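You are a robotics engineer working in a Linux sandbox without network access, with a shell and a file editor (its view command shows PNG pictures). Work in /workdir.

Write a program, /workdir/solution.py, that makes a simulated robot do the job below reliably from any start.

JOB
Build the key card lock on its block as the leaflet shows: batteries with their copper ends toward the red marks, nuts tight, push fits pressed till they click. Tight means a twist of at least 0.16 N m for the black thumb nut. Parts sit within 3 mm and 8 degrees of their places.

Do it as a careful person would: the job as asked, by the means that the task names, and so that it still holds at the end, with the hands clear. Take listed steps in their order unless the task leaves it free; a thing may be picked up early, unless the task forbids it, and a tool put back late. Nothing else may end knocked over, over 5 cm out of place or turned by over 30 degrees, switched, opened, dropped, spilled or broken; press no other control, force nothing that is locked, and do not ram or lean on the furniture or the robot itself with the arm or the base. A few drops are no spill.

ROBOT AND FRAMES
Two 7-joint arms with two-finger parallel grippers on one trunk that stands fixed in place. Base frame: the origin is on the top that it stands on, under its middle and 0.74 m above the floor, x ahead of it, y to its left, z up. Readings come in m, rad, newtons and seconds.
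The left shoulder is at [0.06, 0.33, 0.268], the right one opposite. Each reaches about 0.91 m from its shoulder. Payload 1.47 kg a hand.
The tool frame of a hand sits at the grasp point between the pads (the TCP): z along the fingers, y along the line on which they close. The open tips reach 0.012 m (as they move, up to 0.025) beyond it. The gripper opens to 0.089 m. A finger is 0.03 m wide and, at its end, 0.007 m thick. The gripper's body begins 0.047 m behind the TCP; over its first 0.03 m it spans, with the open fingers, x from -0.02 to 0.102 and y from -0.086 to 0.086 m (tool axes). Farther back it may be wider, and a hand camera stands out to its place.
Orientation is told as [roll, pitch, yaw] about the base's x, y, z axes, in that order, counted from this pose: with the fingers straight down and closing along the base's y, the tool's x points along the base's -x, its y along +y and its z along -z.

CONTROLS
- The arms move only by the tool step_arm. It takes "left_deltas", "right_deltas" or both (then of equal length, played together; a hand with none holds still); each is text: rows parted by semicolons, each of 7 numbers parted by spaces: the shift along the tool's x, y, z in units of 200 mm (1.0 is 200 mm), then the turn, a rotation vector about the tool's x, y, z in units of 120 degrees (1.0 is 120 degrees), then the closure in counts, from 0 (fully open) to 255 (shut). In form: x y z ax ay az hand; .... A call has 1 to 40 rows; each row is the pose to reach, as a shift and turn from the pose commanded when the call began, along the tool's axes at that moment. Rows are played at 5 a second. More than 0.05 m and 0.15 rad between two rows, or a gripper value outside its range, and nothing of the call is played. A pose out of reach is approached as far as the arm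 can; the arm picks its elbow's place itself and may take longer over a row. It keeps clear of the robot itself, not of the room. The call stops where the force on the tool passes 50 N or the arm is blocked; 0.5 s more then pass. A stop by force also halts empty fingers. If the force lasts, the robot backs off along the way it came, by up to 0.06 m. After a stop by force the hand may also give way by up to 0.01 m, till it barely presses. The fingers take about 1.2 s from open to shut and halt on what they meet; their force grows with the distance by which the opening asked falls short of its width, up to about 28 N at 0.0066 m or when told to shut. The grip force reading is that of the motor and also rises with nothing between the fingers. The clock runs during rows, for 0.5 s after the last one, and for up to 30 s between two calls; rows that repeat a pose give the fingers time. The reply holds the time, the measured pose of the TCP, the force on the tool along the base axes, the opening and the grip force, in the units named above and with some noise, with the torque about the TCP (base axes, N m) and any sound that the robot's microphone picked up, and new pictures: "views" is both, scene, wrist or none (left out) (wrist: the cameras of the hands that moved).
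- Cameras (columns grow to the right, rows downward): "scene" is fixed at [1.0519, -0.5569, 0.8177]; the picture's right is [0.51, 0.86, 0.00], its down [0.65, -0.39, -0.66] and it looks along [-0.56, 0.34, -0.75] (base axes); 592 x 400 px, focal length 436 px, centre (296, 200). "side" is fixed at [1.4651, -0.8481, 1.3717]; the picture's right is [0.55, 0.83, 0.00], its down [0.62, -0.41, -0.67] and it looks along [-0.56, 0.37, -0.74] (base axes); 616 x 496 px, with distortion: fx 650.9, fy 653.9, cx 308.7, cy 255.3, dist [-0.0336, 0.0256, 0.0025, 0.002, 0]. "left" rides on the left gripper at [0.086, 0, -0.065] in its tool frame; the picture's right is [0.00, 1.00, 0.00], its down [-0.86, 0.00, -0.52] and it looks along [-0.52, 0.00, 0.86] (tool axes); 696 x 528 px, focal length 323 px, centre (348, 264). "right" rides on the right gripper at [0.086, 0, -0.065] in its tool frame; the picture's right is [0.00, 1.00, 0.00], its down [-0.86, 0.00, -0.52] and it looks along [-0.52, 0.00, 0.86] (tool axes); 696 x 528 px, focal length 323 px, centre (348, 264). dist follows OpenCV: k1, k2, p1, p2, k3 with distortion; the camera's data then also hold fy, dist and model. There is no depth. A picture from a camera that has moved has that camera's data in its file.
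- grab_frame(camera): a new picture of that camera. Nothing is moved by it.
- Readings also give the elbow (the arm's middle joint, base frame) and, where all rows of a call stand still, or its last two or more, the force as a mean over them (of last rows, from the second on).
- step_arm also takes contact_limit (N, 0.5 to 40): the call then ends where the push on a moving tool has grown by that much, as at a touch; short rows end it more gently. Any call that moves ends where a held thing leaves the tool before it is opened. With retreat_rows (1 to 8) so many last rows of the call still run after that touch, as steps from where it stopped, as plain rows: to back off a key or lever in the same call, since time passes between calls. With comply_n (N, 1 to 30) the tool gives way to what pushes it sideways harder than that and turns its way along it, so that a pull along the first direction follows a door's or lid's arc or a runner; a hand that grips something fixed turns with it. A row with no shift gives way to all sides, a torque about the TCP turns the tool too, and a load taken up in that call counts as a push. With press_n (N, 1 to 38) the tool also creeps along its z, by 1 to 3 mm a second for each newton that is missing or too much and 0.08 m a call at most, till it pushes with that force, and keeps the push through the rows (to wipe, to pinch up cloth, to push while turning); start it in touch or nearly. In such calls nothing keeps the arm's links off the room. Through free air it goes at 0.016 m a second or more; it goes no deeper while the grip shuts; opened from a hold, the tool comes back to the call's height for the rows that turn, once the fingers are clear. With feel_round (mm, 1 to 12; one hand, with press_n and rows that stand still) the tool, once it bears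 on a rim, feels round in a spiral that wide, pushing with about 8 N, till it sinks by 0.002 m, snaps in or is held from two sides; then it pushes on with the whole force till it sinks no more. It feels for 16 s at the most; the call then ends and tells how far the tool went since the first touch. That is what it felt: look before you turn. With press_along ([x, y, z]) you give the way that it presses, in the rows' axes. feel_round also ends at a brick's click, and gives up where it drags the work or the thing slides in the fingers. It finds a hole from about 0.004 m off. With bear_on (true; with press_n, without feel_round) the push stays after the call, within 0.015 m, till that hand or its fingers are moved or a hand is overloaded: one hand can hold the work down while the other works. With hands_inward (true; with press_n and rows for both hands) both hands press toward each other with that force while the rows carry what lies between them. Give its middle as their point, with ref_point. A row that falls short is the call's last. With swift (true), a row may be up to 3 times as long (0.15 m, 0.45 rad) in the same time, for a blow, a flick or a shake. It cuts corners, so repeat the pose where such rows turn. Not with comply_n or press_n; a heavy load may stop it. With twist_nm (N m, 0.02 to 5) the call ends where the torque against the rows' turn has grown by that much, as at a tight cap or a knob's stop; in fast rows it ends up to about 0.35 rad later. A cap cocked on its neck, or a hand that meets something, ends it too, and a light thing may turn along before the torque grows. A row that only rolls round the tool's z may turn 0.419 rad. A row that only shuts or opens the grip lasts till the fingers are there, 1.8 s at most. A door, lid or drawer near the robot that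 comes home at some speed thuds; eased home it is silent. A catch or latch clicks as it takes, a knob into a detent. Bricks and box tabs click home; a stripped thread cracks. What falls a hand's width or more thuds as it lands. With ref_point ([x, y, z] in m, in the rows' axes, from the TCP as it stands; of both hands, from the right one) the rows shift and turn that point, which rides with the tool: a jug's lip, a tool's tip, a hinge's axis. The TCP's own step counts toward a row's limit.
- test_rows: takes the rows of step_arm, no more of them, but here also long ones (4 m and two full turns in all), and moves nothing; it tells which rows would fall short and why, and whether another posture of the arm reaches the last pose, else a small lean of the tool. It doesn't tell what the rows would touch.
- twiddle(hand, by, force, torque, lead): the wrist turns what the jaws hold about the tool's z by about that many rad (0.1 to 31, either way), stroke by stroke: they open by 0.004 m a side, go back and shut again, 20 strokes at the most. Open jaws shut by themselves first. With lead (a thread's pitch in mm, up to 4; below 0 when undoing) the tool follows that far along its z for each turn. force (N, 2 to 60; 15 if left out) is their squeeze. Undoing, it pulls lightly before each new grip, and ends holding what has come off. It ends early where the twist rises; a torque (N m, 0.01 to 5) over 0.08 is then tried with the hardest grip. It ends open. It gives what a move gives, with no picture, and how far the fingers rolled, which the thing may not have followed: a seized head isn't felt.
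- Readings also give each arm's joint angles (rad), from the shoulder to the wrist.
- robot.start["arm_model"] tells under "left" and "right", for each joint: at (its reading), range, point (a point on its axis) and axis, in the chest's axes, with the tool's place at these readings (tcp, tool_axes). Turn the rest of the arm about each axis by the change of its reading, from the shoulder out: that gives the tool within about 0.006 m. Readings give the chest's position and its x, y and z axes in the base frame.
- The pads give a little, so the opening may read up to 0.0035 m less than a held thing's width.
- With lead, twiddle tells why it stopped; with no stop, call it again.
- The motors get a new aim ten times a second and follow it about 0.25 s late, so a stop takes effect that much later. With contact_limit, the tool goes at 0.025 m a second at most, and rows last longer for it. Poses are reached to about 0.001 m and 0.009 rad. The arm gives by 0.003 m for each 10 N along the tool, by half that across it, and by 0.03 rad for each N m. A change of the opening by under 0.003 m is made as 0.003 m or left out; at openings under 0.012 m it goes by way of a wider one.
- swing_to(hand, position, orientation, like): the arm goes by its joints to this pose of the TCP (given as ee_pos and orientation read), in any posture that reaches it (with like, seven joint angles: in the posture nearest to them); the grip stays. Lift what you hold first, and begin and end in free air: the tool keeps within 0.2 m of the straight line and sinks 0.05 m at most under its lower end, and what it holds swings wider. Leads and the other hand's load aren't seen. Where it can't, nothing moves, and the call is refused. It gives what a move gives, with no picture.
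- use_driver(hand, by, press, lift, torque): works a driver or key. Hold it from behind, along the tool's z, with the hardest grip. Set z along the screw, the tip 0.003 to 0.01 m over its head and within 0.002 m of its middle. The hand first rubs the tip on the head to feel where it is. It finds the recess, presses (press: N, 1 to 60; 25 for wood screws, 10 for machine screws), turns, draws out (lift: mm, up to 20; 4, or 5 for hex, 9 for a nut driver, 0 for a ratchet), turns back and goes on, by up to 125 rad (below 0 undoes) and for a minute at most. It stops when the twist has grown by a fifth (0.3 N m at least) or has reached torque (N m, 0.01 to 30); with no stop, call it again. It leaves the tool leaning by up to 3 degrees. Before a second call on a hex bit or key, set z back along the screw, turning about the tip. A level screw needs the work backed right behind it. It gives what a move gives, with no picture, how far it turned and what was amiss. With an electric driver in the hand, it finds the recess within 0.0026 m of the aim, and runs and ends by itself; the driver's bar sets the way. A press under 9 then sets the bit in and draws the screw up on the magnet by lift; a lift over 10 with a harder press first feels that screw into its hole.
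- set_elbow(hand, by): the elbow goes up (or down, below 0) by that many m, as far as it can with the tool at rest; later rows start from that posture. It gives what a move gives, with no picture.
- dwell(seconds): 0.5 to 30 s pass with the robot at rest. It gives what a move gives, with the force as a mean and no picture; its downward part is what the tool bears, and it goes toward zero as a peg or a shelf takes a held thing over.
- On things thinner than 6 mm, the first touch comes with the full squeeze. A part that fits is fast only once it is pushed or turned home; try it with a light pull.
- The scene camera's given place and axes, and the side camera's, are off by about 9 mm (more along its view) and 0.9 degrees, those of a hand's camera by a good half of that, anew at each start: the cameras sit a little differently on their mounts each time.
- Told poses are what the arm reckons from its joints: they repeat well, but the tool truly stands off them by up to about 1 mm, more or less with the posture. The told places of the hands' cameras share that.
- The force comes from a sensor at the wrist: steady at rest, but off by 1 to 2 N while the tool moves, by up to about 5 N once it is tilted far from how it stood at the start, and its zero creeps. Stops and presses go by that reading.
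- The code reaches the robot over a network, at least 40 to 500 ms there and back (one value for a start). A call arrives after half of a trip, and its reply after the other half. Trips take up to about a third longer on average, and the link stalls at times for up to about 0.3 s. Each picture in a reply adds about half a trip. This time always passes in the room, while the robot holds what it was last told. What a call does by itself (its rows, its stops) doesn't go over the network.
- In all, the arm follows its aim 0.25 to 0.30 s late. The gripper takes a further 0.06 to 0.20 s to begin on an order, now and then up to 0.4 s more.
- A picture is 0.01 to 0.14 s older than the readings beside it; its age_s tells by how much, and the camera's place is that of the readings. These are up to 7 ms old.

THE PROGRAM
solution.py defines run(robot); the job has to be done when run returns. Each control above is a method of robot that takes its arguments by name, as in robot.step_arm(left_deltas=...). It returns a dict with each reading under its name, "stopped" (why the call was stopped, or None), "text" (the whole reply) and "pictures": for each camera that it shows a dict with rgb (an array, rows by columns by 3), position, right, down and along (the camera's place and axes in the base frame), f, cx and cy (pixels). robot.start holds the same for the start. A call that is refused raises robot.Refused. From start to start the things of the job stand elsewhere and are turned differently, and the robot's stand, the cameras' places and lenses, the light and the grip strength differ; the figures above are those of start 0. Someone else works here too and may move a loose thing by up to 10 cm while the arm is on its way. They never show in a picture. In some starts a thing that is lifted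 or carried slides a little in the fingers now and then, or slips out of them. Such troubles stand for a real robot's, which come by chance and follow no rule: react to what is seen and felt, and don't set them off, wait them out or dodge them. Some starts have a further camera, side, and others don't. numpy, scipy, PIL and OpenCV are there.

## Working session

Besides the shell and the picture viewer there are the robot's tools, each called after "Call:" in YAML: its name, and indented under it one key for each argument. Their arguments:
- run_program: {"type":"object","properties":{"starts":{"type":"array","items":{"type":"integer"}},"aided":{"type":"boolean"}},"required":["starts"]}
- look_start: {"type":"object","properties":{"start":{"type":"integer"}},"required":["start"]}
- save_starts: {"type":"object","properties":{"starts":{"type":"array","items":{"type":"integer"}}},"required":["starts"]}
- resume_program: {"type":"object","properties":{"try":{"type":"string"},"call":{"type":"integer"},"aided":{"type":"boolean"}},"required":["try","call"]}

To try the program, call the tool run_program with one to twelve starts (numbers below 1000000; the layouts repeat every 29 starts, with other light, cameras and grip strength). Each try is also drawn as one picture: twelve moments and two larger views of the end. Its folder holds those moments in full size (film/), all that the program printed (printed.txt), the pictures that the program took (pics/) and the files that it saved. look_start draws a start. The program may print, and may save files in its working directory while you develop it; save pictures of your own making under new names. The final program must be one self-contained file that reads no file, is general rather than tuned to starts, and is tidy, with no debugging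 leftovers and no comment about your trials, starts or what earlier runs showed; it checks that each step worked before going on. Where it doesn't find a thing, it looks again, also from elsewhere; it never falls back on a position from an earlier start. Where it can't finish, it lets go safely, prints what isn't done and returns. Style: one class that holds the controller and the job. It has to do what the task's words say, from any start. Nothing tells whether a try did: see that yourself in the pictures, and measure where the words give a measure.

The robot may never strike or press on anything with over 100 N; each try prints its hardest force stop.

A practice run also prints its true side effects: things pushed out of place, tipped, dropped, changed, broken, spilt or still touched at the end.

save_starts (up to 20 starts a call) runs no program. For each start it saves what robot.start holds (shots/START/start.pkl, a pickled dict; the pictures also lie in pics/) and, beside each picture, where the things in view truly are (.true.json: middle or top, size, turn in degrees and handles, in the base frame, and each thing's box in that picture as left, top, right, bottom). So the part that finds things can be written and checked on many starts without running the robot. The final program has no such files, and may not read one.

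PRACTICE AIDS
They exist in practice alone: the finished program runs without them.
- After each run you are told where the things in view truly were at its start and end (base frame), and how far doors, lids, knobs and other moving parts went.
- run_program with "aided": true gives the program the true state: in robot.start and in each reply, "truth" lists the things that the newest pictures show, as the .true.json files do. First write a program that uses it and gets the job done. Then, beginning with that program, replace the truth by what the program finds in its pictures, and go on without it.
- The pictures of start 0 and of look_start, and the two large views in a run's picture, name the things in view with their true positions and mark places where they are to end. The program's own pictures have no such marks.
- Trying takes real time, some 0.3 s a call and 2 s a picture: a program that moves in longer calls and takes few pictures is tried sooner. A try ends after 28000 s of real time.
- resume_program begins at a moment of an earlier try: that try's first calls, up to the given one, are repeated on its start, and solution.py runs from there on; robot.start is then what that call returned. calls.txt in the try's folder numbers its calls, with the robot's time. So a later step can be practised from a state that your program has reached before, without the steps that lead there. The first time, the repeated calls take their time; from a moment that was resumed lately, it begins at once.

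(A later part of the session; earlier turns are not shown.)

```bash
cd /workdir && cat dev/s2_kit.py dev/s3c_askew.py
```

```text
# ---------------------------------------------------------------- the kit and the gripper

MAT = (-0.395, 0.395), (-0.235, 0.085)
MAT_TOP = 0.008
BOTH = (-1, 1)
GOLDEN_ANGLE = 137.5 * DEG
STUDS = (-149.1, 39)
PITCH = 0.8 * MM
THREAD = 6 * 2 * np.pi
DROOP = pose((0, -2.5 * MM, 0.8 * MM), (6 * DEG, 0, 0))

BLOCK = make_shape([
    box(-179.4, 179.4, -47.35, 47.35, 0, 39.9, 'wood', 0.3), box(-157.8, 157.8, -25, 25, 39.9, 43.2, 'plate', 0.6),
    *rim(-140.2, -14.3, 23.6, 3.5, 43.2, 47, 'plate', 0.5), *rim(16.2, 27.85, 15.2, 2.7, 43.2, 50.05, 'black', 2),
    *rim(46.2, 67.85, 18.9, 2.5, 43.2, 47.5, 'plate'), cylinder(2, 99, 0, 16.3, 43.2, 46.7, 'plate'),
    *[cylinder(2, -2, 16 * side, 2.7, 43.2, 49.9, 'brass') for side in BOTH],
    *[cylinder(2, 78.6, 7.15 * side, 1.9, 43.2, 54.8, 'plate') for side in BOTH],
    *[cylinder(2, x, 0, 4.4, 43.2, 71, 'plate') for x in STUDS],
    *[cylinder(2, x, 0, 2.35, 71, 84.5, 'steel') for x in STUDS], cylinder(2, 138, 0, 2.95, 43.2, 82.4, 'steel')])

SHAPES = {
    'holder': make_shape([
        box(-59.3, 59.3, -19.5, 19.5, 0, 3.7, 'black'), box(-2, 2, -19.5, 19.5, 0, 15.1, 'black'),
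        box(-59.3, 59.3, -0.9, 0.9, 0, 10, 'black'), box(54.7, 59.3, -19.5, 19.5, 15.1, 15.4, 'red'),
        *[box(54.7 * end, 59.3 * end, -19.5, 19.5, 0, 15.1, 'black') for end in BOTH],
        *[box(x0, x1, 17.2 * side, 19.5 * side, 0, 10.3, 'black') for side in BOTH
          for x0, x1 in ((-59.3, -41), (-16.4, 16.4), (41, 59.3))],
        *[box(x - dx, x + dx, 9.05 * side - dy, 9.05 * side + dy, 3.7, top, paint) for side in BOTH
          for x in (-16.1, 41) for dx, dy, top, paint in ((8, 4.35, 3.75, 'red'), (4, 1, 3.8, 'white'),
                                                          (1, 4, 3.8, 'white'))],
        *[box(x - 3.5, x + 3.5, 8.05 * side, 10.05 * side, 3.7, 3.8, 'white') for side in BOTH
          for x in (-43.2, 13.9)]]),
    'battery': make_shape([
        cylinder(0, 0, 7.1, 6.85, -24.8, 10, 'blue'), cylinder(0, 0, 7.1, 6.85, 10, 22.3, 'copper'),
        cylinder(0, 0, 7.1, 6.7, 22.3, 23.05, 'blue', 0.3), cylinder(0, 0, 7.1, 2.5, 23.05, 24.8, 'steel', 0)]),
    'reader': make_shape([
        box(-17.9, 17.9, -20.9, 20.9, 8.2, 9.8, 'green'), box(-14.9, 4.6, -10.85, 10.85, 9.8, 20.6, 'steel'),
        box(8.5, 13.5, -12, 12, 2, 8.2, 'black', 0),
        *[box(x - 2.5, x + 2.5, 14 * side, 18 * side, 9.8, 11, 'black') for side in BOTH for x in (-10.6, -1.6)]]),
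    'motor': make_shape([
        box(-7.9, 7.9, -16, 16, 0, 3.2, 'orange'), box(-7.95, 7.95, -16, -4.1, 3.2, 17.5, 'orange'),
        box(-7, 7, -4.1, 15, 3.2, 14.8, 'steel', 0.2)]),
    'follower': make_shape([
        cylinder(2, 0, 0, 12.8, 0, 13, 'brass'), box(-23.8, -11.5, -3.85, 3.85, 5, 13, 'brass', 2),
        box(-4.1, 4.1, -4.1, 4.1, -0.02, 13.02, 'hole', 0.5)]),
    'spindle': make_shape([box(-4, 4, -4, 4, 0, 50.1, 'steel'), cylinder(2, 0, 0, 8.3, 22.4, 26.1, 'steel')]),
    'cover': make_shape([
        box(-161.9, 161.9, -28.85, 28.85, 0, 34.1, 'bronze'), box(-79.9, 9.8, -21.8, 21.8, 34, 34.5, 'black'),
        cylinder(2, -35, 0, 5.85, 34, 34.55, 'white'), box(-73, -70.8, -9, 9, 34, 34.55, 'green'),
        *[cylinder(2, x, 0, radius, 34, 34.12, 'black') for x, radius in zip((*STUDS, 99, 138), (3.3, 3.3, 6.5, 3.9))]]),
    'nut': make_shape([cylinder(2, 0, 0, 11.15, 0, 11.2, 'grey'), cylinder(2, 0, 0, 9.1, 11.2, 13.7, 'grey')]),
    'turn': make_shape([cylinder(2, 0, 0, 12.85, 0, 8.9, 'steel'), box(-12.55, 12.55, -3.25, 3.25, 8.9, 22.5, 'steel')]),
    'lever': make_shape([cylinder(2, 0, 0, 11.9, 0, 19, 'steel'), cylinder(2, 0, 0, 10, 19, 42.3, 'steel'),
                         cylinder(1, 0, 33, 9, -107.2, 0, 'steel')]),
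}

# the wooden rests on which some parts lie ready, in the frames of these parts
RESTS = {
    'battery': make_shape([box(15 * end, 23 * end, 7.8 * side, 10.7 * side, 0, 3, 'pine', 0.1)
                           for end in BOTH for side in BOTH]),
    'reader': make_shape([box(x - 3, x + 3, -15, 15, 0, 8, 'pine', 0.1) for x in (-14.3, 3.7)]),
    'spindle': make_shape([box(-10.7, 10.7, -10.7, 10.7, 0, 18, 'pine')]),
    'lever': make_shape([box(-15, 15, -99, -87, 0, 24, 'pine', 0.1)]),
}
ON_RESTS = {name: make_shape(SHAPES[name].solids + rest.solids) for name, rest in RESTS.items()}


def without_rests(scene, name):
    return [(shape, frame) for shape, frame in scene if shape is not RESTS.get(name)]


# the room behind the block that is left to the leaflet on its stand, in the block's frame
LEAFLET = make_shape([box(-420, 420, 100 + 0.56 * z, 440, z - 8, z + 22, 'white') for z in range(0, 270, 30)], 25 * MM)
COLUMN = make_shape([cylinder(2, 0, 0, 70, 0, 330, 'white')], 15 * MM)


def grip(closing, *bounds, spin=None, cost=0):
    """The pads meet the faces of a box that lie across the closing axis; they may be spun about a round axis."""
    low, high = np.sort(np.reshape(bounds, (3, 2))).T * MM
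    half = (high - low) / 2 * (1 - np.eye(3)[closing])
    patch = np.stack(np.meshgrid(*(np.linspace(-size, size, 7 if size else 1) for size in half)), -1).reshape(-1, 3)
    return SimpleNamespace(centre=(low + high) / 2, width=(high - low)[closing], closing=np.eye(3)[closing],
                           patch=patch, spin=None if spin is None else np.eye(3)[spin], cost=cost)


def kind(seats, floor, entry, entered, grips, button=None, alike=(2, 1), sprung=0, slack=9, lean=61):
    """How a kind of part goes on.

    The fingertips stay above floor. The part can first meet its seat when it is entry above it, and it has found
    its way in once it is less than entered above it. A push fit is pressed at its button, and springs may hold it
    up by sprung till then. alike is an axis and the number of turns about it after which the part is the same.
    To let go of it, the fingers open by slack. At the seat, the tool slants by less than lean."""
    return SimpleNamespace(seats=[pose(np.array(seat) * MM) for seat in seats], grips=grips, floor=floor * MM,
                           entry=entry * MM, entered=entered * MM, button=button and np.array(button) * MM,
                           alike=[rot(np.eye(3)[alike[0]] * 2 * np.pi * k / alike[1]) for k in range(alike[1])],
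                           yaws=alike[1] if alike[0] == 2 else 1, sprung=sprung * MM, slack=slack * MM, lean=lean * DEG)


# In the order of the leaflet. The grips that cost extra are for a part that has fallen over or lies hemmed in.
KINDS = {
    'holder': kind([(-77, 0, 43.2)], 5, 4, 2.4, button=(0, 0, 15.1), grips=[
        grip(1, -12, 12, -19.6, 19.6, 7, 15), grip(0, -2, 2, -12, 12, 12, 15, cost=7),
        grip(2, -2, 2, -17, 17, 0, 15.1, cost=5), *(grip(1, 44 * end, 58 * end, -19.6, 19.6, 7, 15, cost=5) for end in BOTH)]),
    'battery': kind([(-77 + x, y, 47) for y in (-9.05, 9.05) for x in (-28.4, 28.4)], -3, 12, 8.5, button=(0, 0, 13.6),
                    alike=(0, 24), sprung=7.5, slack=5, grips=[
        grip(1, -7, 7, -6.9, 6.9, 7, 7, spin=0), grip(0, -24.8, 24.8, -1.5, 1.5, 5.5, 8.5, cost=5)]),
    'reader': kind([(11, 0, 42)], 3.8, 8, 6.7, button=(0, 0, 20.6), grips=[
        grip(1, 4, 18, -20.9, 20.9, 7, 9.8), grip(1, -14, 4, -10.85, 10.85, 14, 20, cost=5),
        grip(0, -14.9, 4.6, -10, 10, 14, 20, cost=5), grip(1, -18, -4, -20.9, 20.9, 8, 10, cost=5)]),
    'motor': kind([(57, 0, 43.2)], 6, 5, 1.9, button=(0, -9, 17.5), grips=[
        grip(1, -7, 7, -16, 16, 9, 15), grip(1, -7, 7, -16, 16, 0, 8, cost=5), grip(0, -7.95, 7.95, -15, -3, 2, 16, cost=5)]),
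    'follower': kind([(99, 0, 43.2)], 4.5, 7, 1, grips=[
        grip(1, 0, 0, -12.9, 12.9, 6, 13), grip(1, 0, 0, -12.9, 12.9, 1, 12, spin=2, cost=5),
        grip(2, -10, 10, -10, 10, 0, 13, cost=5)]),
    'spindle': kind([(99, 0, 43.2)], 15, 14, 4, alike=(2, 4), lean=91, grips=[
        *(grip(axis, -4, 4, -4, 4, z, z + 18, cost=cost) for axis in (0, 1) for z, cost in ((32, 0), (0, 5))),
        grip(2, -3, 3, -3, 3, 0, 50.5, cost=7)]),
    'cover': kind([(0, 0, 40)], 8, 55, 1.2, grips=[grip(1, -12, 12, -29, 29, 14, 32), grip(2, -12, 12, -29, 29, 0, 34, cost=5)]),
    'nut': kind([(x, 0, 74) for x in STUDS], 3.5, 11, 6.5, alike=(2, 12), lean=1, grips=[
        grip(1, 0, 0, -10.9, 10.9, 5, 11.5, spin=2), grip(1, 0, 0, -10.9, 10.9, 0, 6, spin=2, cost=5),
        grip(2, -8, 8, -8, 8, 0, 13.7, cost=5)]),
    'turn': kind([(138, 0, 74.5)], 10.5, 9, 5, button=(0, 0, 22.5), alike=(2, 2), grips=[
        grip(1, -12, 12, -4, 4, 13, 23), grip(0, -12.8, 12.8, -2, 2, 3, 20, cost=5)]),
    'lever': kind([(99, 0, 74.5)], 6, 20, 8, button=(0, 0, 42.3), lean=91, grips=[
        grip(0, -8.8, 8.8, -41, -17, 33, 33, spin=1), grip(0, -8.8, 8.8, -72, -48, 33, 33, spin=1, cost=3),
        grip(1, 0, 0, -11.9, 11.9, 2, 14, cost=3)]),
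}
EASIEST_SEEN_FIRST = 'cover', 'holder', 'lever', 'battery', 'reader', 'motor', 'follower', 'nut', 'turn', 'spindle'


def lie(name, up):
    """The pose in which a part rests on the bare mat with this direction of its own upward."""
    turned = pose(turn=Rotation.align_vectors([(0, 0, 1)], [up])[0].as_matrix()) @ pose(-SHAPES[name].centre)
    return raised(turned, MAT_TOP - apply(turned, SHAPES[name].outline)[:, 2].min())


# how parts can lie when they are off their rests or have fallen over, the most upright first
UPWARD = {
    'holder': [(0, 0, 1), (0, 1, 0), (0, -1, 0)], 'reader': [(0.23, 0, 0.97), (0.97, 0, -0.25), (0, 0, -1)],
    'motor': [(0, 0, 1), (1, 0, 0), (-1, 0, 0), (0, -0.14, -1)], 'follower': [(0, 0, 1), (-1, 0, 0), (0, 0, -1)],
    'spindle': [(0, 0, 1), (1, 0, 0)], 'nut': [(0, 0, 1), (1, 0, 0), (0, 0, -1)], 'turn': [(0, 0, 1), (0, 0.82, -0.58)],
    'lever': [(0, 0.24, 0.97), (1, 0.02, 0), (-1, 0.02, 0), (0, 0, -1)]}
LIES = {name: [lie(name, up) for up in UPWARD.get(name, [(0, 0, 1)])] for name in KINDS}


def ground_gap(shape, frame):
    return apply(frame, shape.outline)[:, 2].min() - MAT_TOP


def settled(name, frame):
    """A part's pose, turned about its middle into the nearest of the ways in which it can lie."""
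    ups = [frame[:3, :3] @ alike @ rest[2, :3] for rest in LIES[name] for alike in KINDS[name].alike]
    turn = Rotation.align_vectors([(0, 0, 1)], [max(ups, key=lambda up: up[2])])[0].as_matrix()
    middle = apply(frame, SHAPES[name].centre)
    return pose(middle, turn) @ pose(-middle) @ frame


def halts(name, frame, near_side):
    """Poses in which to set down a part that lies so, the most helpful first: upright, tipped so far that it topples
    upright, in any other way nearer to upright, and as it is.

    The lever can't stand on the bare mat, so it is rolled till that side is up which the hand can get at on the block."""
    up, (upright, *others) = frame[2, :3], LIES[name]
    if name == 'lever':
        return [lie(name, way) for way in ((near_side, 0.02, 0), (0, 0, -1), up)]
    axis, tipped = np.cross(upright[2, :3], up), []
    for angle in np.array([15, 25, 35, 45]) * DEG if abs(up @ upright[2, :3]) < 0.75 else []:
        frame = lie(name, rot(angle * axis / np.linalg.norm(axis)) @ upright[2, :3])
        points = apply(frame, SHAPES[name].outline)
        if points[points[:, 2].argmin()] @ np.cross(frame[:3, :3] @ axis, (0, 0, 1)) < -MM:
            tipped.append(frame)
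    return [upright, *tipped, *(rest for rest in others if rest[2, 2] > up[2] - 0.3), lie(name, up)]


def yaws_alike(name, frame):
    """In how many turns about the vertical a part that lies so looks the same."""
    return KINDS[name].yaws if abs(frame[2, 2]) > 0.99 else 1


FULL_OPENING = 0.0888
CAMERA = pose((0.086, 0, -0.065), np.array([[0, -0.855, -0.518], [1, 0, 0], [0, -0.518, 0.855]]))
CAMERA_LEAN = 31.2 * DEG


def tip_reach(opening):
    """How far the fingertips, which swing on links, stand beyond the tool's point at this opening."""
    return np.sqrt(0.055 ** 2 - (opening / 2 - 0.009) ** 2) - 0.0296


@lru_cache(maxsize=None)
def gripper_shape(opening_mm):
    y, tip = opening_mm / 2, tip_reach(opening_mm * MM) / MM
    solids = [box(-29, 30, -53, 53, -150, -45, 'white'), box(72, 108, -16, 16, -97, -62, 'black')]
    for s in BOTH:
        solids += [box(-15, 15, s * y, s * (y + 7), tip - 38, tip, 'black'),
                   box(-9, 9, s * (y + 7), s * (y + 12.5), tip - 40, tip - 9, 'black'),
                   box(-15, 15, s * y, s * (y + 22), tip - 70, tip - 36, 'black'),
                   box(-9, 9, s * y, s * (y + 50), tip - 80, tip - 54, 'black')]
    return make_shape(solids, 5 * MM)


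# ---------------------------------------------------------------- finding a part that has fallen and may lie anyhow

SIDES = np.array([rot((0, 0, k * GOLDEN_ANGLE)) @ (np.sqrt(1 - z * z), 0, z) for k, z in enumerate(np.linspace(-1, 1, 200))])


@lru_cache(maxsize=None)
def aspects(name):
    """What a part shows toward each of the sides: points spread over its picture, their paints, and the area."""
    shape, rng, shown = SHAPES[name], np.random.default_rng(0), []
    disc = rng.permutation(grid((-1, 1), (-1, 1), 0.03)) * shape.radius
    for side in SIDES:
        rays = disc @ Rotation.align_vectors([(0, 0, 1)], [side])[0].as_matrix() - 10 * side
        rays /= np.linalg.norm(rays, axis=1)[:, None]
        depth, which, _ = cast(shape, shape.centre + 10 * side, rays)
        hits = np.flatnonzero(np.isfinite(depth))
        some = np.resize(hits, 64)
        shown.append((10 * side + rays[some] * depth[some, None], shape.paint[which[some]], len(hits) / len(disc)))
    return [np.array(column) for column in zip(*shown)]


def read_strangeness(view, scene, block):
    """Notes in a view how far off the known things are, and how little they account for the colour of each pixel."""
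    size = view.rgb.shape[1::-1]
    pixels = np.stack(np.meshgrid(np.arange(1, size[0], 3), np.arange(1, size[1], 3)), -1)
    depth, paint = (value.reshape(pixels.shape[:2]) for value in trace(view, pixels.reshape(-1, 2), [*scene, *view.hides])[:2])
    rays = rays_of(view, pixels.reshape(-1, 2)).reshape(*paint.shape, 3)
    ground = apply(inv(block), view.camera[:3, 3] + rays * (view.camera[2, 3] - MAT_TOP) / np.maximum(-rays[..., 2:], 0.01))
    off_mat = ((np.array(MAT) - ground[..., :2, None]) * BOTH < 0).any((2, 3)) & (paint == 0)
    known = 255 * cv2.resize(np.uint8(off_mat), size)
    for index in np.unique(paint[paint > 0]):
        known = np.maximum(known, cv2.resize(cv2.dilate(np.uint8(paint == index), np.ones((3, 3))), size) * view.paints[index])
    view.depth = cv2.resize(np.float32(np.minimum(depth, 9)), size, interpolation=cv2.INTER_NEAREST)
    view.strange = np.float32(1 - 0.75 * known / 255) / 255


def evidence(view, points, paints):
    """How much a view speaks for (above 0) or against these paints at these points; 0 where it doesn't show them."""
    pixels = np.rint(project(view, points)).astype(int)
    inside = in_picture(view, pixels, 0)
    columns, rows = np.moveaxis(pixels * inside[..., None], -1, 0)
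    shown = inside & (np.linalg.norm(points - view.camera[:3, 3], axis=-1) < view.depth[rows, columns] + MM)
    return shown * (view.paints[paints, rows, columns] * view.strange[rows, columns] - 0.35)


def covering(views, name, middles, turns):
    """How well a part covers pixels of its colours that nothing else accounts for, in each of many poses."""
    (points, paints, areas), total = aspects(name), 0
    for view in views:
        side = (np.einsum('ni,nij->nj', view.camera[:3, 3] - middles, turns) @ SIDES.T).argmax(1)
        placed = middles[:, None] + points[side] @ turns.transpose(0, 2, 1)
        total = total + areas[side] * (evidence(view, placed, paints[side]) - 2 * (placed[..., 2] < MAT_TOP - MM)).mean(1)
    return total


def unlike(name, frame, other):
    """How different two poses of a part are, as a share of its size."""
    turn = min(gap(frame @ pose(turn=alike), other)[1] for alike in KINDS[name].alike)
    return apart(SHAPES[name], frame, other) / SHAPES[name].radius + 0.5 * turn


def rough_poses(views, name, area, most):
    """The poses that its colours suggest for a part over an area, found by trial and improvement from many seeds."""
    shape, rng, spots, count = SHAPES[name], np.random.default_rng(0), [], 400
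    for height in np.arange(0.004, 0.11, 0.004):
        layer = apply(area[0], grid(*area[1:], 0.004)) * (1, 1, 0) + (0, 0, MAT_TOP + height)
        spots += list(layer[sum(evidence(view, layer[:, None], np.unique(shape.paint)).max(1) for view in views) > 0.4])
    if not spots:
        return []
    _, cell, crowd = np.unique(np.floor(np.array(spots) / shape.radius), axis=0, return_inverse=True, return_counts=True)
    chance = crowd[cell.ravel()] ** -0.5
    middles, turns = rng.choice(spots, count, p=chance / chance.sum()), np.tile(np.eye(3), (count, 1, 1))
    scores, found = np.full(count, -np.inf), []
    for angle in np.r_[[3] * 30, np.geomspace(0.6, 0.03, 150)]:
        shifts, twists = rng.normal(size=(2, count, 3)) * rng.random((2, count, 1))
        moved = middles + shifts * min(angle, 0.3) * 0.4 * shape.radius
        turned = Rotation.from_rotvec(twists * angle).as_matrix() @ turns
        score = covering(views, name, moved, turned)
        better = score > scores
        middles[better], turns[better], scores[better] = moved[better], turned[better], score[better]
    for k in np.argsort(-scores):
        frame = pose(middles[k], turns[k]) @ pose(-shape.centre)
        if scores[k] > 0 and len(found) < most and all(unlike(name, frame, other) > 0.3 for other in found):
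            found.append(frame)
    return found


def refined(views, name, frame, others):
    """Two matches from a rough pose: the part askew, which has to show more clearly, and lying level on something."""
    shape = SHAPES[name]
    views = best_views(views, outline([(shape, frame)])[::20])

    def fitted(start, rise, tilt):
        return fit(views, shape, start, others, (0.01, 0.01, rise, tilt, tilt, 0.3), pose(apply(start, shape.centre)),
                   (6, 4, 4, 2.5, 1.5, 1)).frame

    askew = judge(views, shape, fitted(frame, 0.01, 0.3), others, MM, 0)
    askew.score -= 0.1 + 50 * max(0.0, -ground_gap(shape, askew.frame) - MM)
    level = settled(name, askew.frame)
    height = ground_gap(shape, level)
    return askew, judge(views, shape, raised(level, -height) if height < 0.006 else fitted(level, 0.01, 0), others, 3 * MM, 0.1)


def merit(match):
    return min(match.score, 1.7 * match.share + 0.2 * (match.score - 1))
```

```bash
cd /workdir && cat dev/s4_arm.py; cat dev/t_askew.py dev/ta.sh dev/t_lying.py dev/t_plan.py
```

```text
# ---------------------------------------------------------------- the arms

STRETCHED = 0.40


def make_arm(start, hand):
    model, chest = start['arm_model'][hand], pose(start['chest position'], np.array(start['chest axes']).T)
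    axes = np.array(model['axis']) @ chest[:3, :3].T
    tool = pose(model['tcp'], Rotation.from_matrix(np.array(model['tool_axes']).T).as_matrix())
    return SimpleNamespace(at=np.array(model['at']), limits=np.array(model['range']), tool=chest @ tool,
                           points=apply(chest, model['point']), axes=axes / np.linalg.norm(axes, axis=1)[:, None])


def forward(arm, joints):
    """The tool's pose, and the point and axis of each joint."""
    turn, shift, points, axes = np.eye(3), np.zeros(3), [], []
    for point, axis, change in zip(arm.points, arm.axes, joints - arm.at):
        points.append(turn @ point + shift)
        axes.append(turn @ axis)
        turn = turn @ rot(axis * change)
        shift = points[-1] - turn @ point
    return pose(shift, turn) @ arm.tool, np.array(points), np.array(axes)


def posture(arm, tool):
    """Joint angles for this pose of the tool with the elbow straight up, or None if it is out of reach."""
    out = tool[:3, 3] - 0.247 * tool[:3, 2] - arm.points[0]
    if np.linalg.norm(out) > 0.79:
        return None
    joints = np.array([np.arctan2(out[1], out[0]) * arm.axes[0, 2], 0.3, 0, 1.7, 0, 1.1, 0])
    here, _, axes = forward(arm, joints)
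    joints[6] = np.arctan2(np.cross(here[:3, 0], tool[:3, 0]) @ axes[6], here[:3, 0] @ tool[:3, 0])
    for _ in range(25):
        here, points, axes = forward(arm, joints)
        error = np.r_[tool[:3, 3] - here[:3, 3], 0.3 * rotvec(tool @ inv(here))]
        if np.linalg.norm(error) < 0.1 * MM:
            joints[6] = wrap(joints[6])
            return joints
        slopes = np.vstack([np.cross(axes, here[:3, 3] - points).T, 0.3 * axes.T]) * (1, 1, 0, 1, 1, 1, 1)
        step = slopes.T @ np.linalg.solve(slopes @ slopes.T + 1e-5 * np.eye(6), error)
        joints = joints + step * min(1.0, 0.5 / np.abs(step).max())
        joints[3] = max(joints[3], STRETCHED + 0.05)
    return None


def within_reach(arm, tool):
    """This pose, drawn toward the shoulder as far as it has to be."""
    for share in np.arange(0, 0.5, 0.015):
        nearer = pose(share * (arm.points[0] - tool[:3, 3]) * (1, 1, 0)) @ tool
        if posture(arm, nearer) is not None:
            return nearer
    raise RuntimeError('a place is out of reach')


def strain(arm, joints):
    """How awkward a posture is: 0 if it is easy, infinite if a joint is at its end.

    The last joint is never quite at its end, since the arm can swing its elbow aside to help it."""
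    if joints is None:
        return np.inf
    room = np.minimum(joints - arm.limits[:, 0], arm.limits[:, 1] - joints)
    if room[:6].min() < 0.12:
        return np.inf
    stretch, straight_wrist = max(0.0, 0.45 / (joints[3] - STRETCHED) - 0.7), max(0.0, 0.3 - abs(joints[5]))
    return stretch + straight_wrist + max(0.0, 0.6 - room.min()) + 8 * max(0.0, 0.15 - room[6])


def link_points(arm, joints):
    """Points along the middle of the arm's links beyond the shoulder; the links are about 0.05 thick round them."""
    tool, points, _ = forward(arm, joints)
    chain = [*points[[1, 3, 5, 6]], apply(tool, (0, 0, -0.16))]
    return np.vstack([np.linspace(a, b, 10) for a, b in zip(chain, chain[1:])])[5:]


def pointing(yaw, lean=0.0):
    """The tool's axes when it points down and then leans toward its camera."""
    return rot((0, 0, yaw)) @ DOWN @ rot((0, lean, 0))


def tips_on(point, yaw, lean):
    """The tool's pose in which the closed fingertips, or their lower edge if they lean, rest on a point."""
    return pose(point, pointing(yaw, lean)) @ pose((0.015 * np.sign(lean), 0, -tip_reach(0)))


def line(start, end, step=0.035, turn=0.12):
    distance, angle = gap(start, end)
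    count = max(1, int(np.ceil(max(distance / step, angle / turn))))
    return [between(start, end, k / count) for k in range(1, count + 1)]


def way_up(tool):
    """The most upward direction in which the fingers can leave a thing that lies between them."""
    up = np.array([0, 0, 1]) - tool[2, 1] * tool[:3, 1]
    return up / np.linalg.norm(up)


def grasp_axes(grip):
    """The ways in which the tool may be turned in a grip, in the part's frame."""
    if grip.spin is None:
        across, closings = np.roll(grip.closing, 1), [grip.closing, -grip.closing]
    else:
        across, closings = grip.spin, [rot(grip.spin * angle) @ grip.closing for angle in np.arange(0, 360, 15) * DEG]
    return [np.array([across, closing, np.cross(across, closing)]).T @ rot((0, angle, 0))
            for closing in closings for angle in np.arange(0, 360, 7.5) * DEG]


def best_hold(shape, grip, axes, floors):
    """The tool's pose on a part that gives the pads the best hold, and how good that hold is.

    The fingers keep clear of what juts out beside the gripped faces, and above the floors. Each floor is the part's
    pose and the height that the fingertips have to keep there."""
    aside, depth = np.arange(-12, 13)[:, None] * MM, np.arange(0, 30, 0.25) * MM
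    juts = (shape.outline - grip.centre) @ axes
    juts = juts[np.abs(np.abs(juts[:, 1]) - grip.width / 2 - 0.012) < 0.011]
    deepest = np.where(np.abs(juts[:, 0] - aside) < 0.0158, juts[:, 2], 1).min(1, initial=1, keepdims=True)
    tips, free = grip.centre + aside[..., None] * axes[:, 0] + depth[:, None] * axes[:, 2], depth < deepest - 1.5 * MM
    for frame, height in floors:
        dip = np.abs(frame[2, :3] @ axes[:, :2]) @ (0.015, grip.width / 2 + 0.012)
        free &= apply(frame, tips)[..., 2] - dip >= height
    if not free.any():
        return None, 0.0
    tips = tips[free]
    (aside, _, depth), patch = ((tips - grip.centre) @ axes).T, grip.patch @ axes
    inside = np.minimum(0.015 - np.abs(patch[:, :1] - aside), depth - patch[:, 2:])
    quality = np.clip(inside / 0.003, 0, 1).mean(0)
    best = np.argmax(quality - 8 * np.abs(aside) - 2 * np.abs(depth - 0.009))
    return pose(tips[best] - axes[:, 2] * tip_reach(grip.width), axes), quality[best]


def gripper_room(scene, tool, opening):
    """How far the gripper stays from a scene; below zero also if it dips into the mat."""
    gripper = [(gripper_shape(round(opening / MM)), tool)]
    points = outline(gripper)
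    behind = np.maximum(0, -(points - tool[:3, 3]) @ tool[:3, 2])
    return clearance(scene, gripper) if (points[:, 2] - 0.1 * behind).min() > MAT_TOP else -1.0


def squeezed(grip, in_hand):
    """A part's pose in the hand once the fingers have centred it and turned it flat against the pads."""
    if grip.spin is None:
        closing = in_hand[:3, :3] @ grip.closing
        turn = np.cross(closing, (0, np.sign(closing[1]), 0))
    else:
        axis = in_hand[:3, :3] @ grip.spin
        turn = np.cross(axis, axis * (1, 0, 1))
    centre = apply(in_hand, grip.centre)
    return pose(centre * (1, 0, 1), turn) @ pose(-centre) @ in_hand


# t_askew.py k n [names]: offline test of search_askew on recorded inspections (cases k, k+n, ...)
import sys; A=sys.argv[1:]
exec(open('/workdir/dev/data.py').read())
def cases():
    for d in sorted(glob.glob('/workdir/runs/0[2-9][0-9]_*/inspect.pkl')):
        d=d[:-12]; run,n=d.split('/')[-1].split('_start'); R=records(d,'views'); seen=[]
        if int(run)<24: continue
        for i in records(d,'inspect'):
            rs=[r for r in R if r['call']<=i['call']][-3:]; name=i['name']; sh=SHAPES[name]; g=apply(i['guess'],sh.centre); ps=load_parts(rs[-1])
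            ts=[t for r in rs for t in things_of(r['truth']) if TRUE_NAMES.get(t['name'])==name and np.abs(t['centre']-g)[:2].max()<0.1 and not any(p.name==name and np.linalg.norm(apply(p.frame,sh.centre)-t['centre'])<0.006 for p in ps)]
            if ts and all(r['who']=='look_at' for r in rs) and sum(m==name for m,_ in seen)<2 and not any(m==name and np.linalg.norm(np.subtract(c,ts[-1]['centre']))<0.006 for m,c in seen):
                seen.append((name,ts[-1]['centre'])); yield run,n,name,rs,g,ts[-1]
if __name__=='__main__':
  for k,(run,n,name,rs,g,t) in enumerate(cases()):
    if k%int(A[1])!=int(A[0]) or (A[2:] and name not in A[2:] and str(k) not in A[2:]): continue
    views=[vw(run,n,r) for r in rs]; r=rs[-1]; scene=scene_of(r,load_parts(r)); sh=SHAPES[name]; t0=time.process_time()
    d=LockBuilder.__new__(LockBuilder); d.block,d.parts,d.rests,d.arms=r['block'],load_parts(r),[(RESTS[a],f) for a,f in r['rests']],{}
    it=iter(views); d.look_at=lambda *a:[next(it)]; keep=d.matches; ms=[]
    d.matches=lambda *a:ms.extend(keep(*a)) or ms
    d.inspect(name,pose(g-sh.centre))
    def err(m): return np.linalg.norm(apply(m.frame,sh.centre)-t['centre'])/MM
    def ok(m): return err(m)<3.2 and (name=='battery' or abs(tilt_of(m.frame)/DEG-t['tilt'])<10)
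    o=list(range(len(ms)))
    f=lambda j:'#%d %.2f/%.2f e%.0f t%.0f'%(j,ms[j].share,ms[j].score,err(ms[j]),tilt_of(ms[j].frame)/DEG)
    good=[j for j in o if ok(ms[j])]; bad=[j for j in o if not ok(ms[j])]
    if good and good[0]==o[0]: print(k,name[:4],'t%d'%t['tilt'],'OK %.2f>%.2f'%(merit(ms[0]),merit(ms[bad[0]]) if bad else 0),flush=True)
    else: print(k,n,name,'t%d'%t['tilt'],'BAD',o and f(o[0]),'| good',good and f(good[0]),flush=True)
cd /workdir; sh dev/build.sh; export OMP_NUM_THREADS=1 OPENBLAS_NUM_THREADS=1; python3 dev/t_askew.py 0 2 "$@" > /tmp/a0.txt 2>&1 & python3 dev/t_askew.py 1 2 "$@" > /tmp/a1.txt 2>&1; wait; sort -n /tmp/a0.txt /tmp/a1.txt > /tmp/a.txt; grep OK /tmp/a.txt | sed 's/OK //; s/0\././g' | tr '\n' ';'; echo; grep -v OK /tmp/a.txt
import sys
A=sys.argv[1:]; sys.argv=sys.argv[:1]
exec(open('/workdir/dev/t_plan.py').read().split("if __name__")[0])
LOG=open('/dev/null','w')
rng=np.random.default_rng(int(A[1]) if len(A)>1 else 0)
CASES={'spindle':[(1,0,0)],'spindle0':[(0,0,1)],'nut':[(1,0,0)],'motor':[(1,0,0)],'lever':[(1,0.02,-0.08),(-1,0.02,-0.08)],'lever0':[(0,0.24,0.97)],'reader':[(0.23,0,0.97)],
 'battery':[(0,0,1)],'holder':[(0,0,1)],'follower':[(0,0,1)],'turn':[(0,0,1)],'nut0':[(0,0,1)],'motor0':[(0,0,1)],'cover':[(0,0,1)]}
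for key in A[0].split(','):
  name=key.rstrip('0')
  for n in (0,3,7,9,12,22):
    d=offline(n)
    for nm,kind in KINDS.items():
        if nm==name: break
        for seat in kind.seats:
            p=d.loose(nm)[0]; p.frame=d.block@seat; p.seat=seat
    part=d.loose(name)[0]; c=apply(part.frame,part.shape.centre); yaw0=yaw_of(part.frame)
    while True:
        a,r=rng.uniform(0,6.28),rng.uniform(0.03,0.1)
        up=CASES[key][rng.integers(len(CASES[key]))]
        yaw=yaw0+rng.uniform(-0.3,0.3) if name in('lever','cover','holder') else rng.uniform(0,6.28)
        f=flat(c[0]+r*np.cos(a),c[1]+r*np.sin(a),0,yaw)@lie(name,up)
        on=np.min((MAT - apply(inv(d.block), apply(f,part.shape.centre))[:2, None]) * BOTH)
        room=clearance(d.obstacles(part),[(part.shape,f)])
        if room>0.007 and on>0.01: break
    part.frame=f; out=[]; t=time.process_time()
    for k in range(5):
        _,p=d.choose(name,KINDS[name].seats[0]) if len(d.loose(name))==1 else (None,None)
        if len(d.loose(name))>1:
            keep=d.loose; d.loose=lambda nm:[part]; _,p=d.choose(name,KINDS[name].seats[0]); d.loose=keep
        if p: out.append('direct %s %.1f lean %.0f/%.0f'%(p.hand,p.cost,slant((part.frame@p.grasp)[:3,2])/DEG,slant((p.place@p.grasp)[:3,2])/DEG)); break
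        p=d.plan_halt(part)
        if not p: out.append('NONE'); break
        out.append('halt %s %.1f lean %.0f/%.0f tilt %.0f'%(p.hand,p.cost,slant((part.frame@p.grasp)[:3,2])/DEG,slant((p.place@p.grasp)[:3,2])/DEG,tilt_of(p.place)/DEG))
        part.frame=p.place
        if 0.3<tilt_of(p.place)<0.9:
            cc=apply(p.place,part.shape.centre); part.frame=flat(cc[0],cc[1],0,yaw_of(p.place))@LIES[name][0]
    print(key,n,'room %.0f'%(room/MM),'|',' > '.join(out),'| %.0f s'%(time.process_time()-t),flush=True)
import sys,os,json,glob,pickle,time
sys.path.insert(0,'/workdir/dev'); os.chdir('/tmp')
exec(open('/workdir/dev/sol.py').read()+open('/workdir/dev/xdev.py').read())
LOG=sys.stdout
def offline(n):
    st=pickle.load(open(f'/workdir/shots/{n}/start.pkl','rb'))
    T=json.load(open(f'/workdir/shots/0/pics/000_scene.true.json'))['things']
    B0=true_frame(T[0],BLOCK)
    b=[t for f in glob.glob(f'/workdir/shots/{n}/pics/000_*.true.json') for t in json.load(open(f))['things'] if t['name']=='lock test block'][0]
    st['truth']=T
    d=Dev(SimpleNamespace(start=st,Refused=Exception)); d.from_truth()
    M=true_frame(b,BLOCK)@inv(B0); d.block=M@d.block
    for p in d.parts: p.frame=M@p.frame
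    d.rests=[(a,M@f) for a,f in d.rests]
    d.hand=min(HANDS, key=lambda h: np.linalg.norm(d.block[:3, 3] - d.arms[h].points[0])); d.arm.correction=np.eye(4)
    return d
if __name__=='__main__':
  for n in map(int,sys.argv[1:]):
    d=offline(n); print('== start',n)
    for name,kind in KINDS.items():
        for seat in kind.seats:
            part,p=d.choose(name,seat)
            if p: d.hand=p.hand; d.arm.correction=np.eye(4)
            part.frame=d.block@seat; part.seat=seat
```

```bash
cd /workdir && cat dev/s3b_find.py; cat dev/x5.py /tmp/tests.py dev/go5.sh dev/t5.py; cat /tmp/x1.py
```

```text
# ---------------------------------------------------------------- finding things by their colours

def tint(rgb):
    """Brightness, redness and blueness, on scales on which a change of the light only adds to them."""
    return (np.log(rgb + 20) @ np.array([[1 / 3, 1, 0], [1 / 3, -1, -1], [1 / 3, 0, 1]])).astype(np.float32)


def mat_tint(view, block):
    """The tint of the mat, which tells what the light is like. Till the block is found, the mat is taken to be the
    greenest of the pale areas."""
    if block is not None:
        pixels = project(view, apply(block, grid(*MAT, 0.005)))
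        pixels = pixels[sample(view.clear, pixels) > 0.9]
        if len(pixels) > 30:
            return np.median(tint(sample(view.rgb, pixels)), axis=0)
    areas = tint(cv2.medianBlur(view.rgb.astype(np.uint8), 15)[::4, ::4].reshape(-1, 3).astype(float))
    areas = areas[(np.abs(areas - (4.8, 0, -0.15)) < (0.8, 0.2, 0.25)).all(1)]
    if len(areas) < 100:
        return tint(FACING_UP[0])
    mat = np.median(areas[np.argsort(areas @ (0, 2, 1))[:len(areas) // 15]], axis=0)
    for _ in range(2):
        mat = np.median(areas[np.argsort(np.linalg.norm((areas - mat)[:, 1:], axis=1))[:len(areas) // 5]], axis=0)
    return mat


def paint_maps(view, block):
    """How likely (0 to 255) each pixel is to show each paint and not the ground, which is pale and smooth."""
    seen = tint(cv2.GaussianBlur(view.rgb, (0, 0), 0.7)) - mat_tint(view, block)
    soft = cv2.GaussianBlur(seen, (0, 0), 1.2)
    rough = cv2.morphologyEx(soft, cv2.MORPH_GRADIENT, np.ones((5, 5))) @ np.float32([1, 2, 2])
    bare = (np.abs(soft - (-0.2, 0.04, 0)) < (0.75, 0.12, 0.2)).all(2) & (rough < 0.18)
    _, labels, stats, _ = cv2.connectedComponentsWithStats(cv2.morphologyEx(np.uint8(bare), cv2.MORPH_OPEN, np.ones((9, 9))))
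    bare = np.float32((labels > 0) & (stats[labels, cv2.CC_STAT_AREA] > 2500))[..., None]
    sums = np.dstack([soft * bare, bare])
    sums = cv2.GaussianBlur(sums, (0, 0), 3) + 0.01 * cv2.GaussianBlur(sums, (0, 0), 15)
    ground = sums[..., :3] / (sums[..., 3:] + 1e-5)

    def nearness(wanted, sigma):
        return 1 / (1 + np.square(np.square(seen - np.float32(wanted)) @ np.float32(1 / sigma ** 2) / 5))

    def painted(colour, shine):
        wanted = tint(colour) - tint(FACING_UP[0])
        hue = np.abs(wanted) * (0, 0.2, 0.3) + 0.12 * np.abs(wanted[1:]).sum() * np.array([0, 1, 1])
        return nearness(wanted, (0.25 * shine ** 0.5, 0.02, 0.03) + hue)

    raised_off = 1 - nearness(ground, np.array([0.08, 0.03, 0.04]))
    return np.array([np.uint8(255 * np.maximum(painted(up, shine), painted(side, shine)) * raised_off)
                     for up, side, shine in zip(FACING_UP, FACING_SIDE, SHINE)])


def uncovered(view, scene):
    """1 at the pixels that show neither a thing of the scene nor the gripper, else 0."""
    height, width = view.rgb.shape[:2]
    pixels = np.stack(np.meshgrid(np.arange(1.5, width, 4), np.arange(1.5, height, 4)), -1)
    free = trace(view, pixels.reshape(-1, 2), [*scene, *view.hides])[3].reshape(pixels.shape[:2]) < 0
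    return cv2.resize(cv2.erode(free.astype(np.float32), np.ones((2, 2))), (width, height))


def likeness(views, shape, frame, shifts=np.zeros((1, 3))):
    """How well each paint of a shape shows where it should and not next to that, with frame moved by each shift."""
    pad = np.array([1, 1, 0]) * (0.004 + 0.04 * shape.radius)
    cloud = np.random.default_rng(0).uniform(shape.low - pad, shape.high + pad, (220, 3))
    agreed, seen = np.zeros(len(shifts)), np.full(len(shifts), 0.1)
    for view in views:
        eye = apply(inv(frame), view.camera[:3, 3])
        rays = (cloud - eye) / np.linalg.norm(cloud - eye, axis=1)[:, None]
        depth, which, _ = cast(shape, eye, rays)
        hit = np.isfinite(depth)
        points = np.where(hit[:, None], eye + rays * np.where(hit, depth, 0)[:, None], cloud)
        paint = np.where(hit, shape.paint[which], 0)
        beside, group = paint[np.where(hit & (paint != paint[:, None]), rays @ rays.T, -1).argmax(1)], hit * (which + 1)
        weight = (np.bincount(group)[group] + 6.0) ** -0.6
        own, other = (part / max(part.sum(), 1e-9) for part in (weight * hit, weight * (beside != paint) * (beside > 0)))
        pixels = np.rint(project(view, apply(frame, points)[:, None] + shifts)).astype(int)
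        inside = in_picture(view, pixels, 0)
        columns, rows = np.moveaxis(pixels * inside[..., None], -1, 0)
        clear = view.clear[rows, columns] * inside
        agreed += own @ (view.paints[paint[:, None], rows, columns] * clear)
        agreed -= other @ (view.paints[beside[:, None], rows, columns] * clear)
        seen += own @ clear
    return agreed / seen / 255


def best_views(views, points, count=3):
    """The views that show these points most clearly and steeply."""
    middle = points.mean(0)
    merits = [sample(view.clear, project(view, points)).mean() * np.cos(slant(middle - view.camera[:3, 3]))
              / np.sqrt(pixel_size(view, middle)) for view in views]
    return [views[k] for k in np.argsort(merits)[::-1][:count] if merits[k] >= 0.5 * max(merits)]


def likely_spots(views, shape, spots):
    """Those of the spots for a shape's biggest solid round which the views show its paints."""
    paints, width, shown, seen = list(set(shape.paint)), 0.7 * (shape.high - shape.low)[:2].min(), 0, 0.2
    for view in views:
        pixels = project(view, spots)
        clear, size = sample(view.clear, pixels), int(width / pixel_size(view, spots.mean(0))) + 1
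        shown = shown + clear * sample(cv2.blur(view.paints[paints].max(0), (size, size)), pixels)
        seen = seen + clear
    return spots[shown > 90 * seen]


def read_colours(views, scene, block):
    for view in views:
        view.clear = uncovered(view, scene)
        if view.paints is None:
            view.paints = paint_maps(view, block)


def judge(views, shape, frame, others, span, turn):
    """Refines a rough pose, and scores it by the edges and the colours that it explains."""
    frame = seek(views[0], shape, frame, others, span, turn)
    about = pose(apply(frame, shape.centre))
    frame = fit(views, shape, frame, others, about=about, windows=(4, 2.5, 1.5, 1)).frame
    fits = [fit([view], shape, frame, others, (MM, MM, 0, 0, 0, 0.03), about, (1.5, 1)) for view in views]
    weights = [sum(edges.weight.sum() for edges in found.matched) + 1e-9 for found in fits]
    share = np.average([found.share for found in fits], weights=weights)
    return SimpleNamespace(frame=frame, share=share, score=share + likeness(views, shape, frame)[0])


def search(views, shape, lie, area, others, count, alike=1):
    """The best matches of a shape that lies so, in any turn, the best first.

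    The area is a frame with a range along its x and y. alike counts the turns in which the shape looks the same."""
    if not views:
        return []
    step, core = max(0.0025, 0.06 * shape.radius), apply(lie, shape.mid[shape.half.prod(1).argmax()])
    lie = pose(-core * (1, 1, 0)) @ lie
    spots = likely_spots(views, shape, apply(area[0], grid(*area[1:], step)) * (1, 1, 0) + core * (0, 0, 1))
    spots = spots[distances(others, spots) > 0.002]
    tiles, found = np.unique(np.floor(spots / max(0.1, shape.radius * 2)), axis=0, return_inverse=True)[1].ravel(), []
    for tile in np.unique(tiles):
        middle = spots[tiles == tile].mean(0)
        shifts = spots[tiles == tile] - middle
        near = best_views(views, middle + (shifts[:, None] + grid((-1, 1), (-1, 1), 1) * shape.radius / 2).reshape(-1, 3))
        for turn in np.linspace(0, 2 * np.pi / alike, int(np.pi / alike * shape.radius / step) + 1, endpoint=False):
            frame = flat(*middle[:2], 0, turn) @ lie
            colour = likeness(near, shape, frame, shifts)
            good = np.flatnonzero(colour > max(0.15, 0.6 * colour.max()))
            matched = [visible_edges(view, shape, frame, [], most=80, hidden=False) for view in near if len(good)]
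            scores = [edge_scores(edges, frame, shifts[good], 0.6 * step / pixel_size(edges.view, middle))
                      for edges in matched if len(edges.points) > 12]
            if scores:
                on, seen = np.sum(scores, axis=0)
                score = colour[good] + on / (seen + 3)
                found += [(score[k], pose(shifts[good[k]]) @ frame, near) for k in np.argsort(-score)[:12]]
    rough = []
    for _, frame, near in sorted(found, key=lambda entry: -entry[0]):
        if len(rough) < count and all(apart(shape, frame, other) > 0.4 * shape.radius or gap(frame, other)[1] > 1.2
                                      for other, _ in rough):
            rough.append((frame, near))
    matches = [judge(near, shape, frame, others, 0.2 * shape.radius, step / shape.radius) for frame, near in rough]
    return sorted(matches, key=lambda match: -match.score)


def apart(shape, frame, other):
    return np.linalg.norm(apply(frame, shape.centre) - apply(other, shape.centre))


def around(point, reach):
    return pose(point), (-reach, reach), (-reach, reach)



def slot():
    for k in range(100):
        try: os.mkdir(f'/tmp/slots/{k}'); return k
        except FileExistsError: pass

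class X(Dev):
    most, longest, drop = 6, 1700, None
    def line_up(s, part):
        if s.drop is not None:
            share, s.drop = s.drop, None
            if share > 0:
                stops = s.route(s.over(part, part.kind.entry + 0.012), CRUISE + 0.028 * (share > 0.5))
                at = between(stops[0], stops[-1], share)
                s.travel(at) if share > 0.05 else s.move(at)
            log('DROP', part.name, share, show(part.frame, s.block))
            s.held = None; s.set_opening(float(s.reading('gripper_width')) + 0.008); s.lose(part, 'was dropped')
        super().line_up(part)

    def put(s, name, up, x, y, yaw, rise):
        part = s.loose(name)[0]; old = part.frame
        for turn in (0, 30, -30, 60, -60, 90, -90, 135, -135, 180):
            plan = s.plan(part, [s.block @ flat(x * MM, y * MM, rise * MM - MAT_TOP, (yaw + turn) * DEG) @ lie(name, up)], MAT_TOP + 0.002)
            if plan: break
        else: raise RuntimeError('no plan for the set-up')
        s.hover(part, plan); part.frame = s.confirm(part, 0.6); s.take(part, plan); part.home = plan.place; s.let_go()
        s.move(raised(s.arm.aim, 0.05)); part.frame = old

    def shove(s, name, y):
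        part = s.loose(name)[0]; way = s.block[:3, 1] * np.sign(y)
        point = apply(part.frame, (0, -np.sign(y) * part.shape.high[1], part.shape.high[2]))
        s.touch(tips_on(point - 0.003 * way - (0, 0, MM), np.arctan2(way[1], way[0]) + np.pi, 20 * DEG), 0.008)
        s.press(6, line(s.arm.aim, pose(way * abs(y) * MM) @ s.arm.aim, 0.002))
        s.move(raised(s.arm.aim, 0.04), 0.01)

U = (0, 0, 1)
def M(*names): return [('mount', n, None) for n in names]
def D(name, share): return [('mount', name, share)]
exec(open('/tmp/tests.py').read())

def run(robot):
    import traceback
    try:
        k = slot(); d = X(robot); d.clear_the_view(); d.find_block(); d.find_parts()
        for how, name, *a in TESTS[k % len(TESTS)]:
            log('TEST', how, name, a, '%.0f s' % d.reply['time_s']); d.mishaps = 0
            try:
                if how == 'mount':
                    d.drop = a[0]; seats = KINDS[name].seats[::-1 if name == 'nut' else 1]
                    part = d.complete(name, seats[sum(p.name == name and p.seat is not None for p in d.parts)]); d.measure_seated(part); log('MOUNTED', name)
                    if name == 'lever': d.straighten(part)
                else:
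                    getattr(d, how)(name, *a); d.robot.grab_frame(camera='scene'); d.audit()
            except (RuntimeError, TimeoutError) as e:
                log('FAILED', name, repr(e)); d.let_go()
            if d.reply['time_s'] > d.longest: break
        log('END', d.reply['time_s'])
    except Exception:
        log(traceback.format_exc()); print('EXC')
TESTS = [
  [('shove', 'cover', 32)] + D('follower', 0.3) + D('spindle', 0.0) + M('cover') + D('turn', 0.6) + D('lever', 0.0),
  D('follower', 0.7) + D('spindle', 0.03) + [('shove', 'cover', 28)] + M('cover') + D('turn', 0.3) + D('lever', 0.03),
  M('follower') + D('spindle', 0.3) + D('cover', 0.03) + D('turn', 0.9) + D('lever', 0.3),
  M('follower') + D('spindle', 0.6) + D('cover', 0.3) + M('turn') + D('lever', 0.6),
  M('follower') + [('put', 'spindle', U, 215, -180, 20, 0)] + M('spindle') + D('cover', 0.6) + M('turn') + [('put', 'lever', U, 290, -150, 0, 0)] + M('lever'),
  D('follower', 0.95) + D('spindle', 0.9) + M('cover') + D('nut', 0.8) + D('lever', 0.9),
  D('holder', 0.3) + D('battery', 0.03) + D('battery', 0.7) + D('battery', 0.95) + D('reader', 0.5) + D('motor', 0.8),
  D('holder', 0.7) + D('battery', 0.3) + D('battery', 0.85) + D('reader', 0.8) + D('motor', 0.5),
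  D('holder', 0.5) + D('battery', 0.0) + D('battery', 0.5) + D('reader', 0.03) + D('motor', 0.03) + [('put', 'nut', (1, 0, 0), -230, -208, 0, 1)] + M('cover', 'nut'),
  D('holder', 0.95) + D('reader', 0.95) + [('put', 'motor', (1, 0, 0), -230, -208, 0, 1)] + M('motor') + D('cover', 0.9),
]
python3 -c "
s=open('/workdir/dev/x5.py').read().replace(\"exec(open('/tmp/tests.py').read())\",open('/tmp/tests.py').read()); open('/tmp/x5.py','w').write(s)"
rm -rf /tmp/slots; mkdir -m 777 /tmp/slots; sh /workdir/dev/build.sh xdev.py /tmp/x5.py; date
import sys,re
for n in sys.argv[2:]:
    print('\n==',n,end=''); on=False; t=0
    for l in open(f'/workdir/runs/{sys.argv[1]}_start{n}/dev.txt'):
        l=l.strip(); o=None
        r=lambda s:re.sub(r'(-?\d+\.\d*)',lambda m:'%.0f'%float(m[1]),s).replace('-0','0').replace(' | ','|')
        if l.startswith('TEST'): on=True; w=l.split(); o='\n'+(w[1]+' ')*(w[1]!='mount')+w[2]+':'
        elif not on: continue
        elif l.startswith('touch'): t+=1
        elif l.startswith('DROP'): o='drop'+r(l[l.index('('):l.index('|')]).strip()+')'
        elif l.startswith('INSPECT'):
            m=re.search(r'cpu (\S+/\S+).*(\(.*\))',l); o='I'+(m[1].replace('0.','.')+r(m[2])*(float(m[1].split('/')[1])>0.9) if m else '-')
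        elif l.startswith('PLAN none'): o='n'
        elif l.startswith('PLAN'): o='P'+re.search(r'lean (\S+)',l)[1]
        elif l.startswith('DRAG'): o='DRAG'
        elif l.startswith('Looking again'): o='!'+' '.join(l.split()[5:8]).rstrip('.') if 'dropped' not in l else None
        elif l.startswith(('MOUNTED','FAILED')): o=l.split()[0]
        if o:
            if t>3: print(f' t{t}',end='')
            t=0; print(o if o=='n' else ' '+o,end='')
def run(robot):
    import traceback
    try:
        d = Dev(robot); d.run(); log('END', d.reply['time_s'])
    except Exception:
        log(traceback.format_exc()); print('EXC')
```

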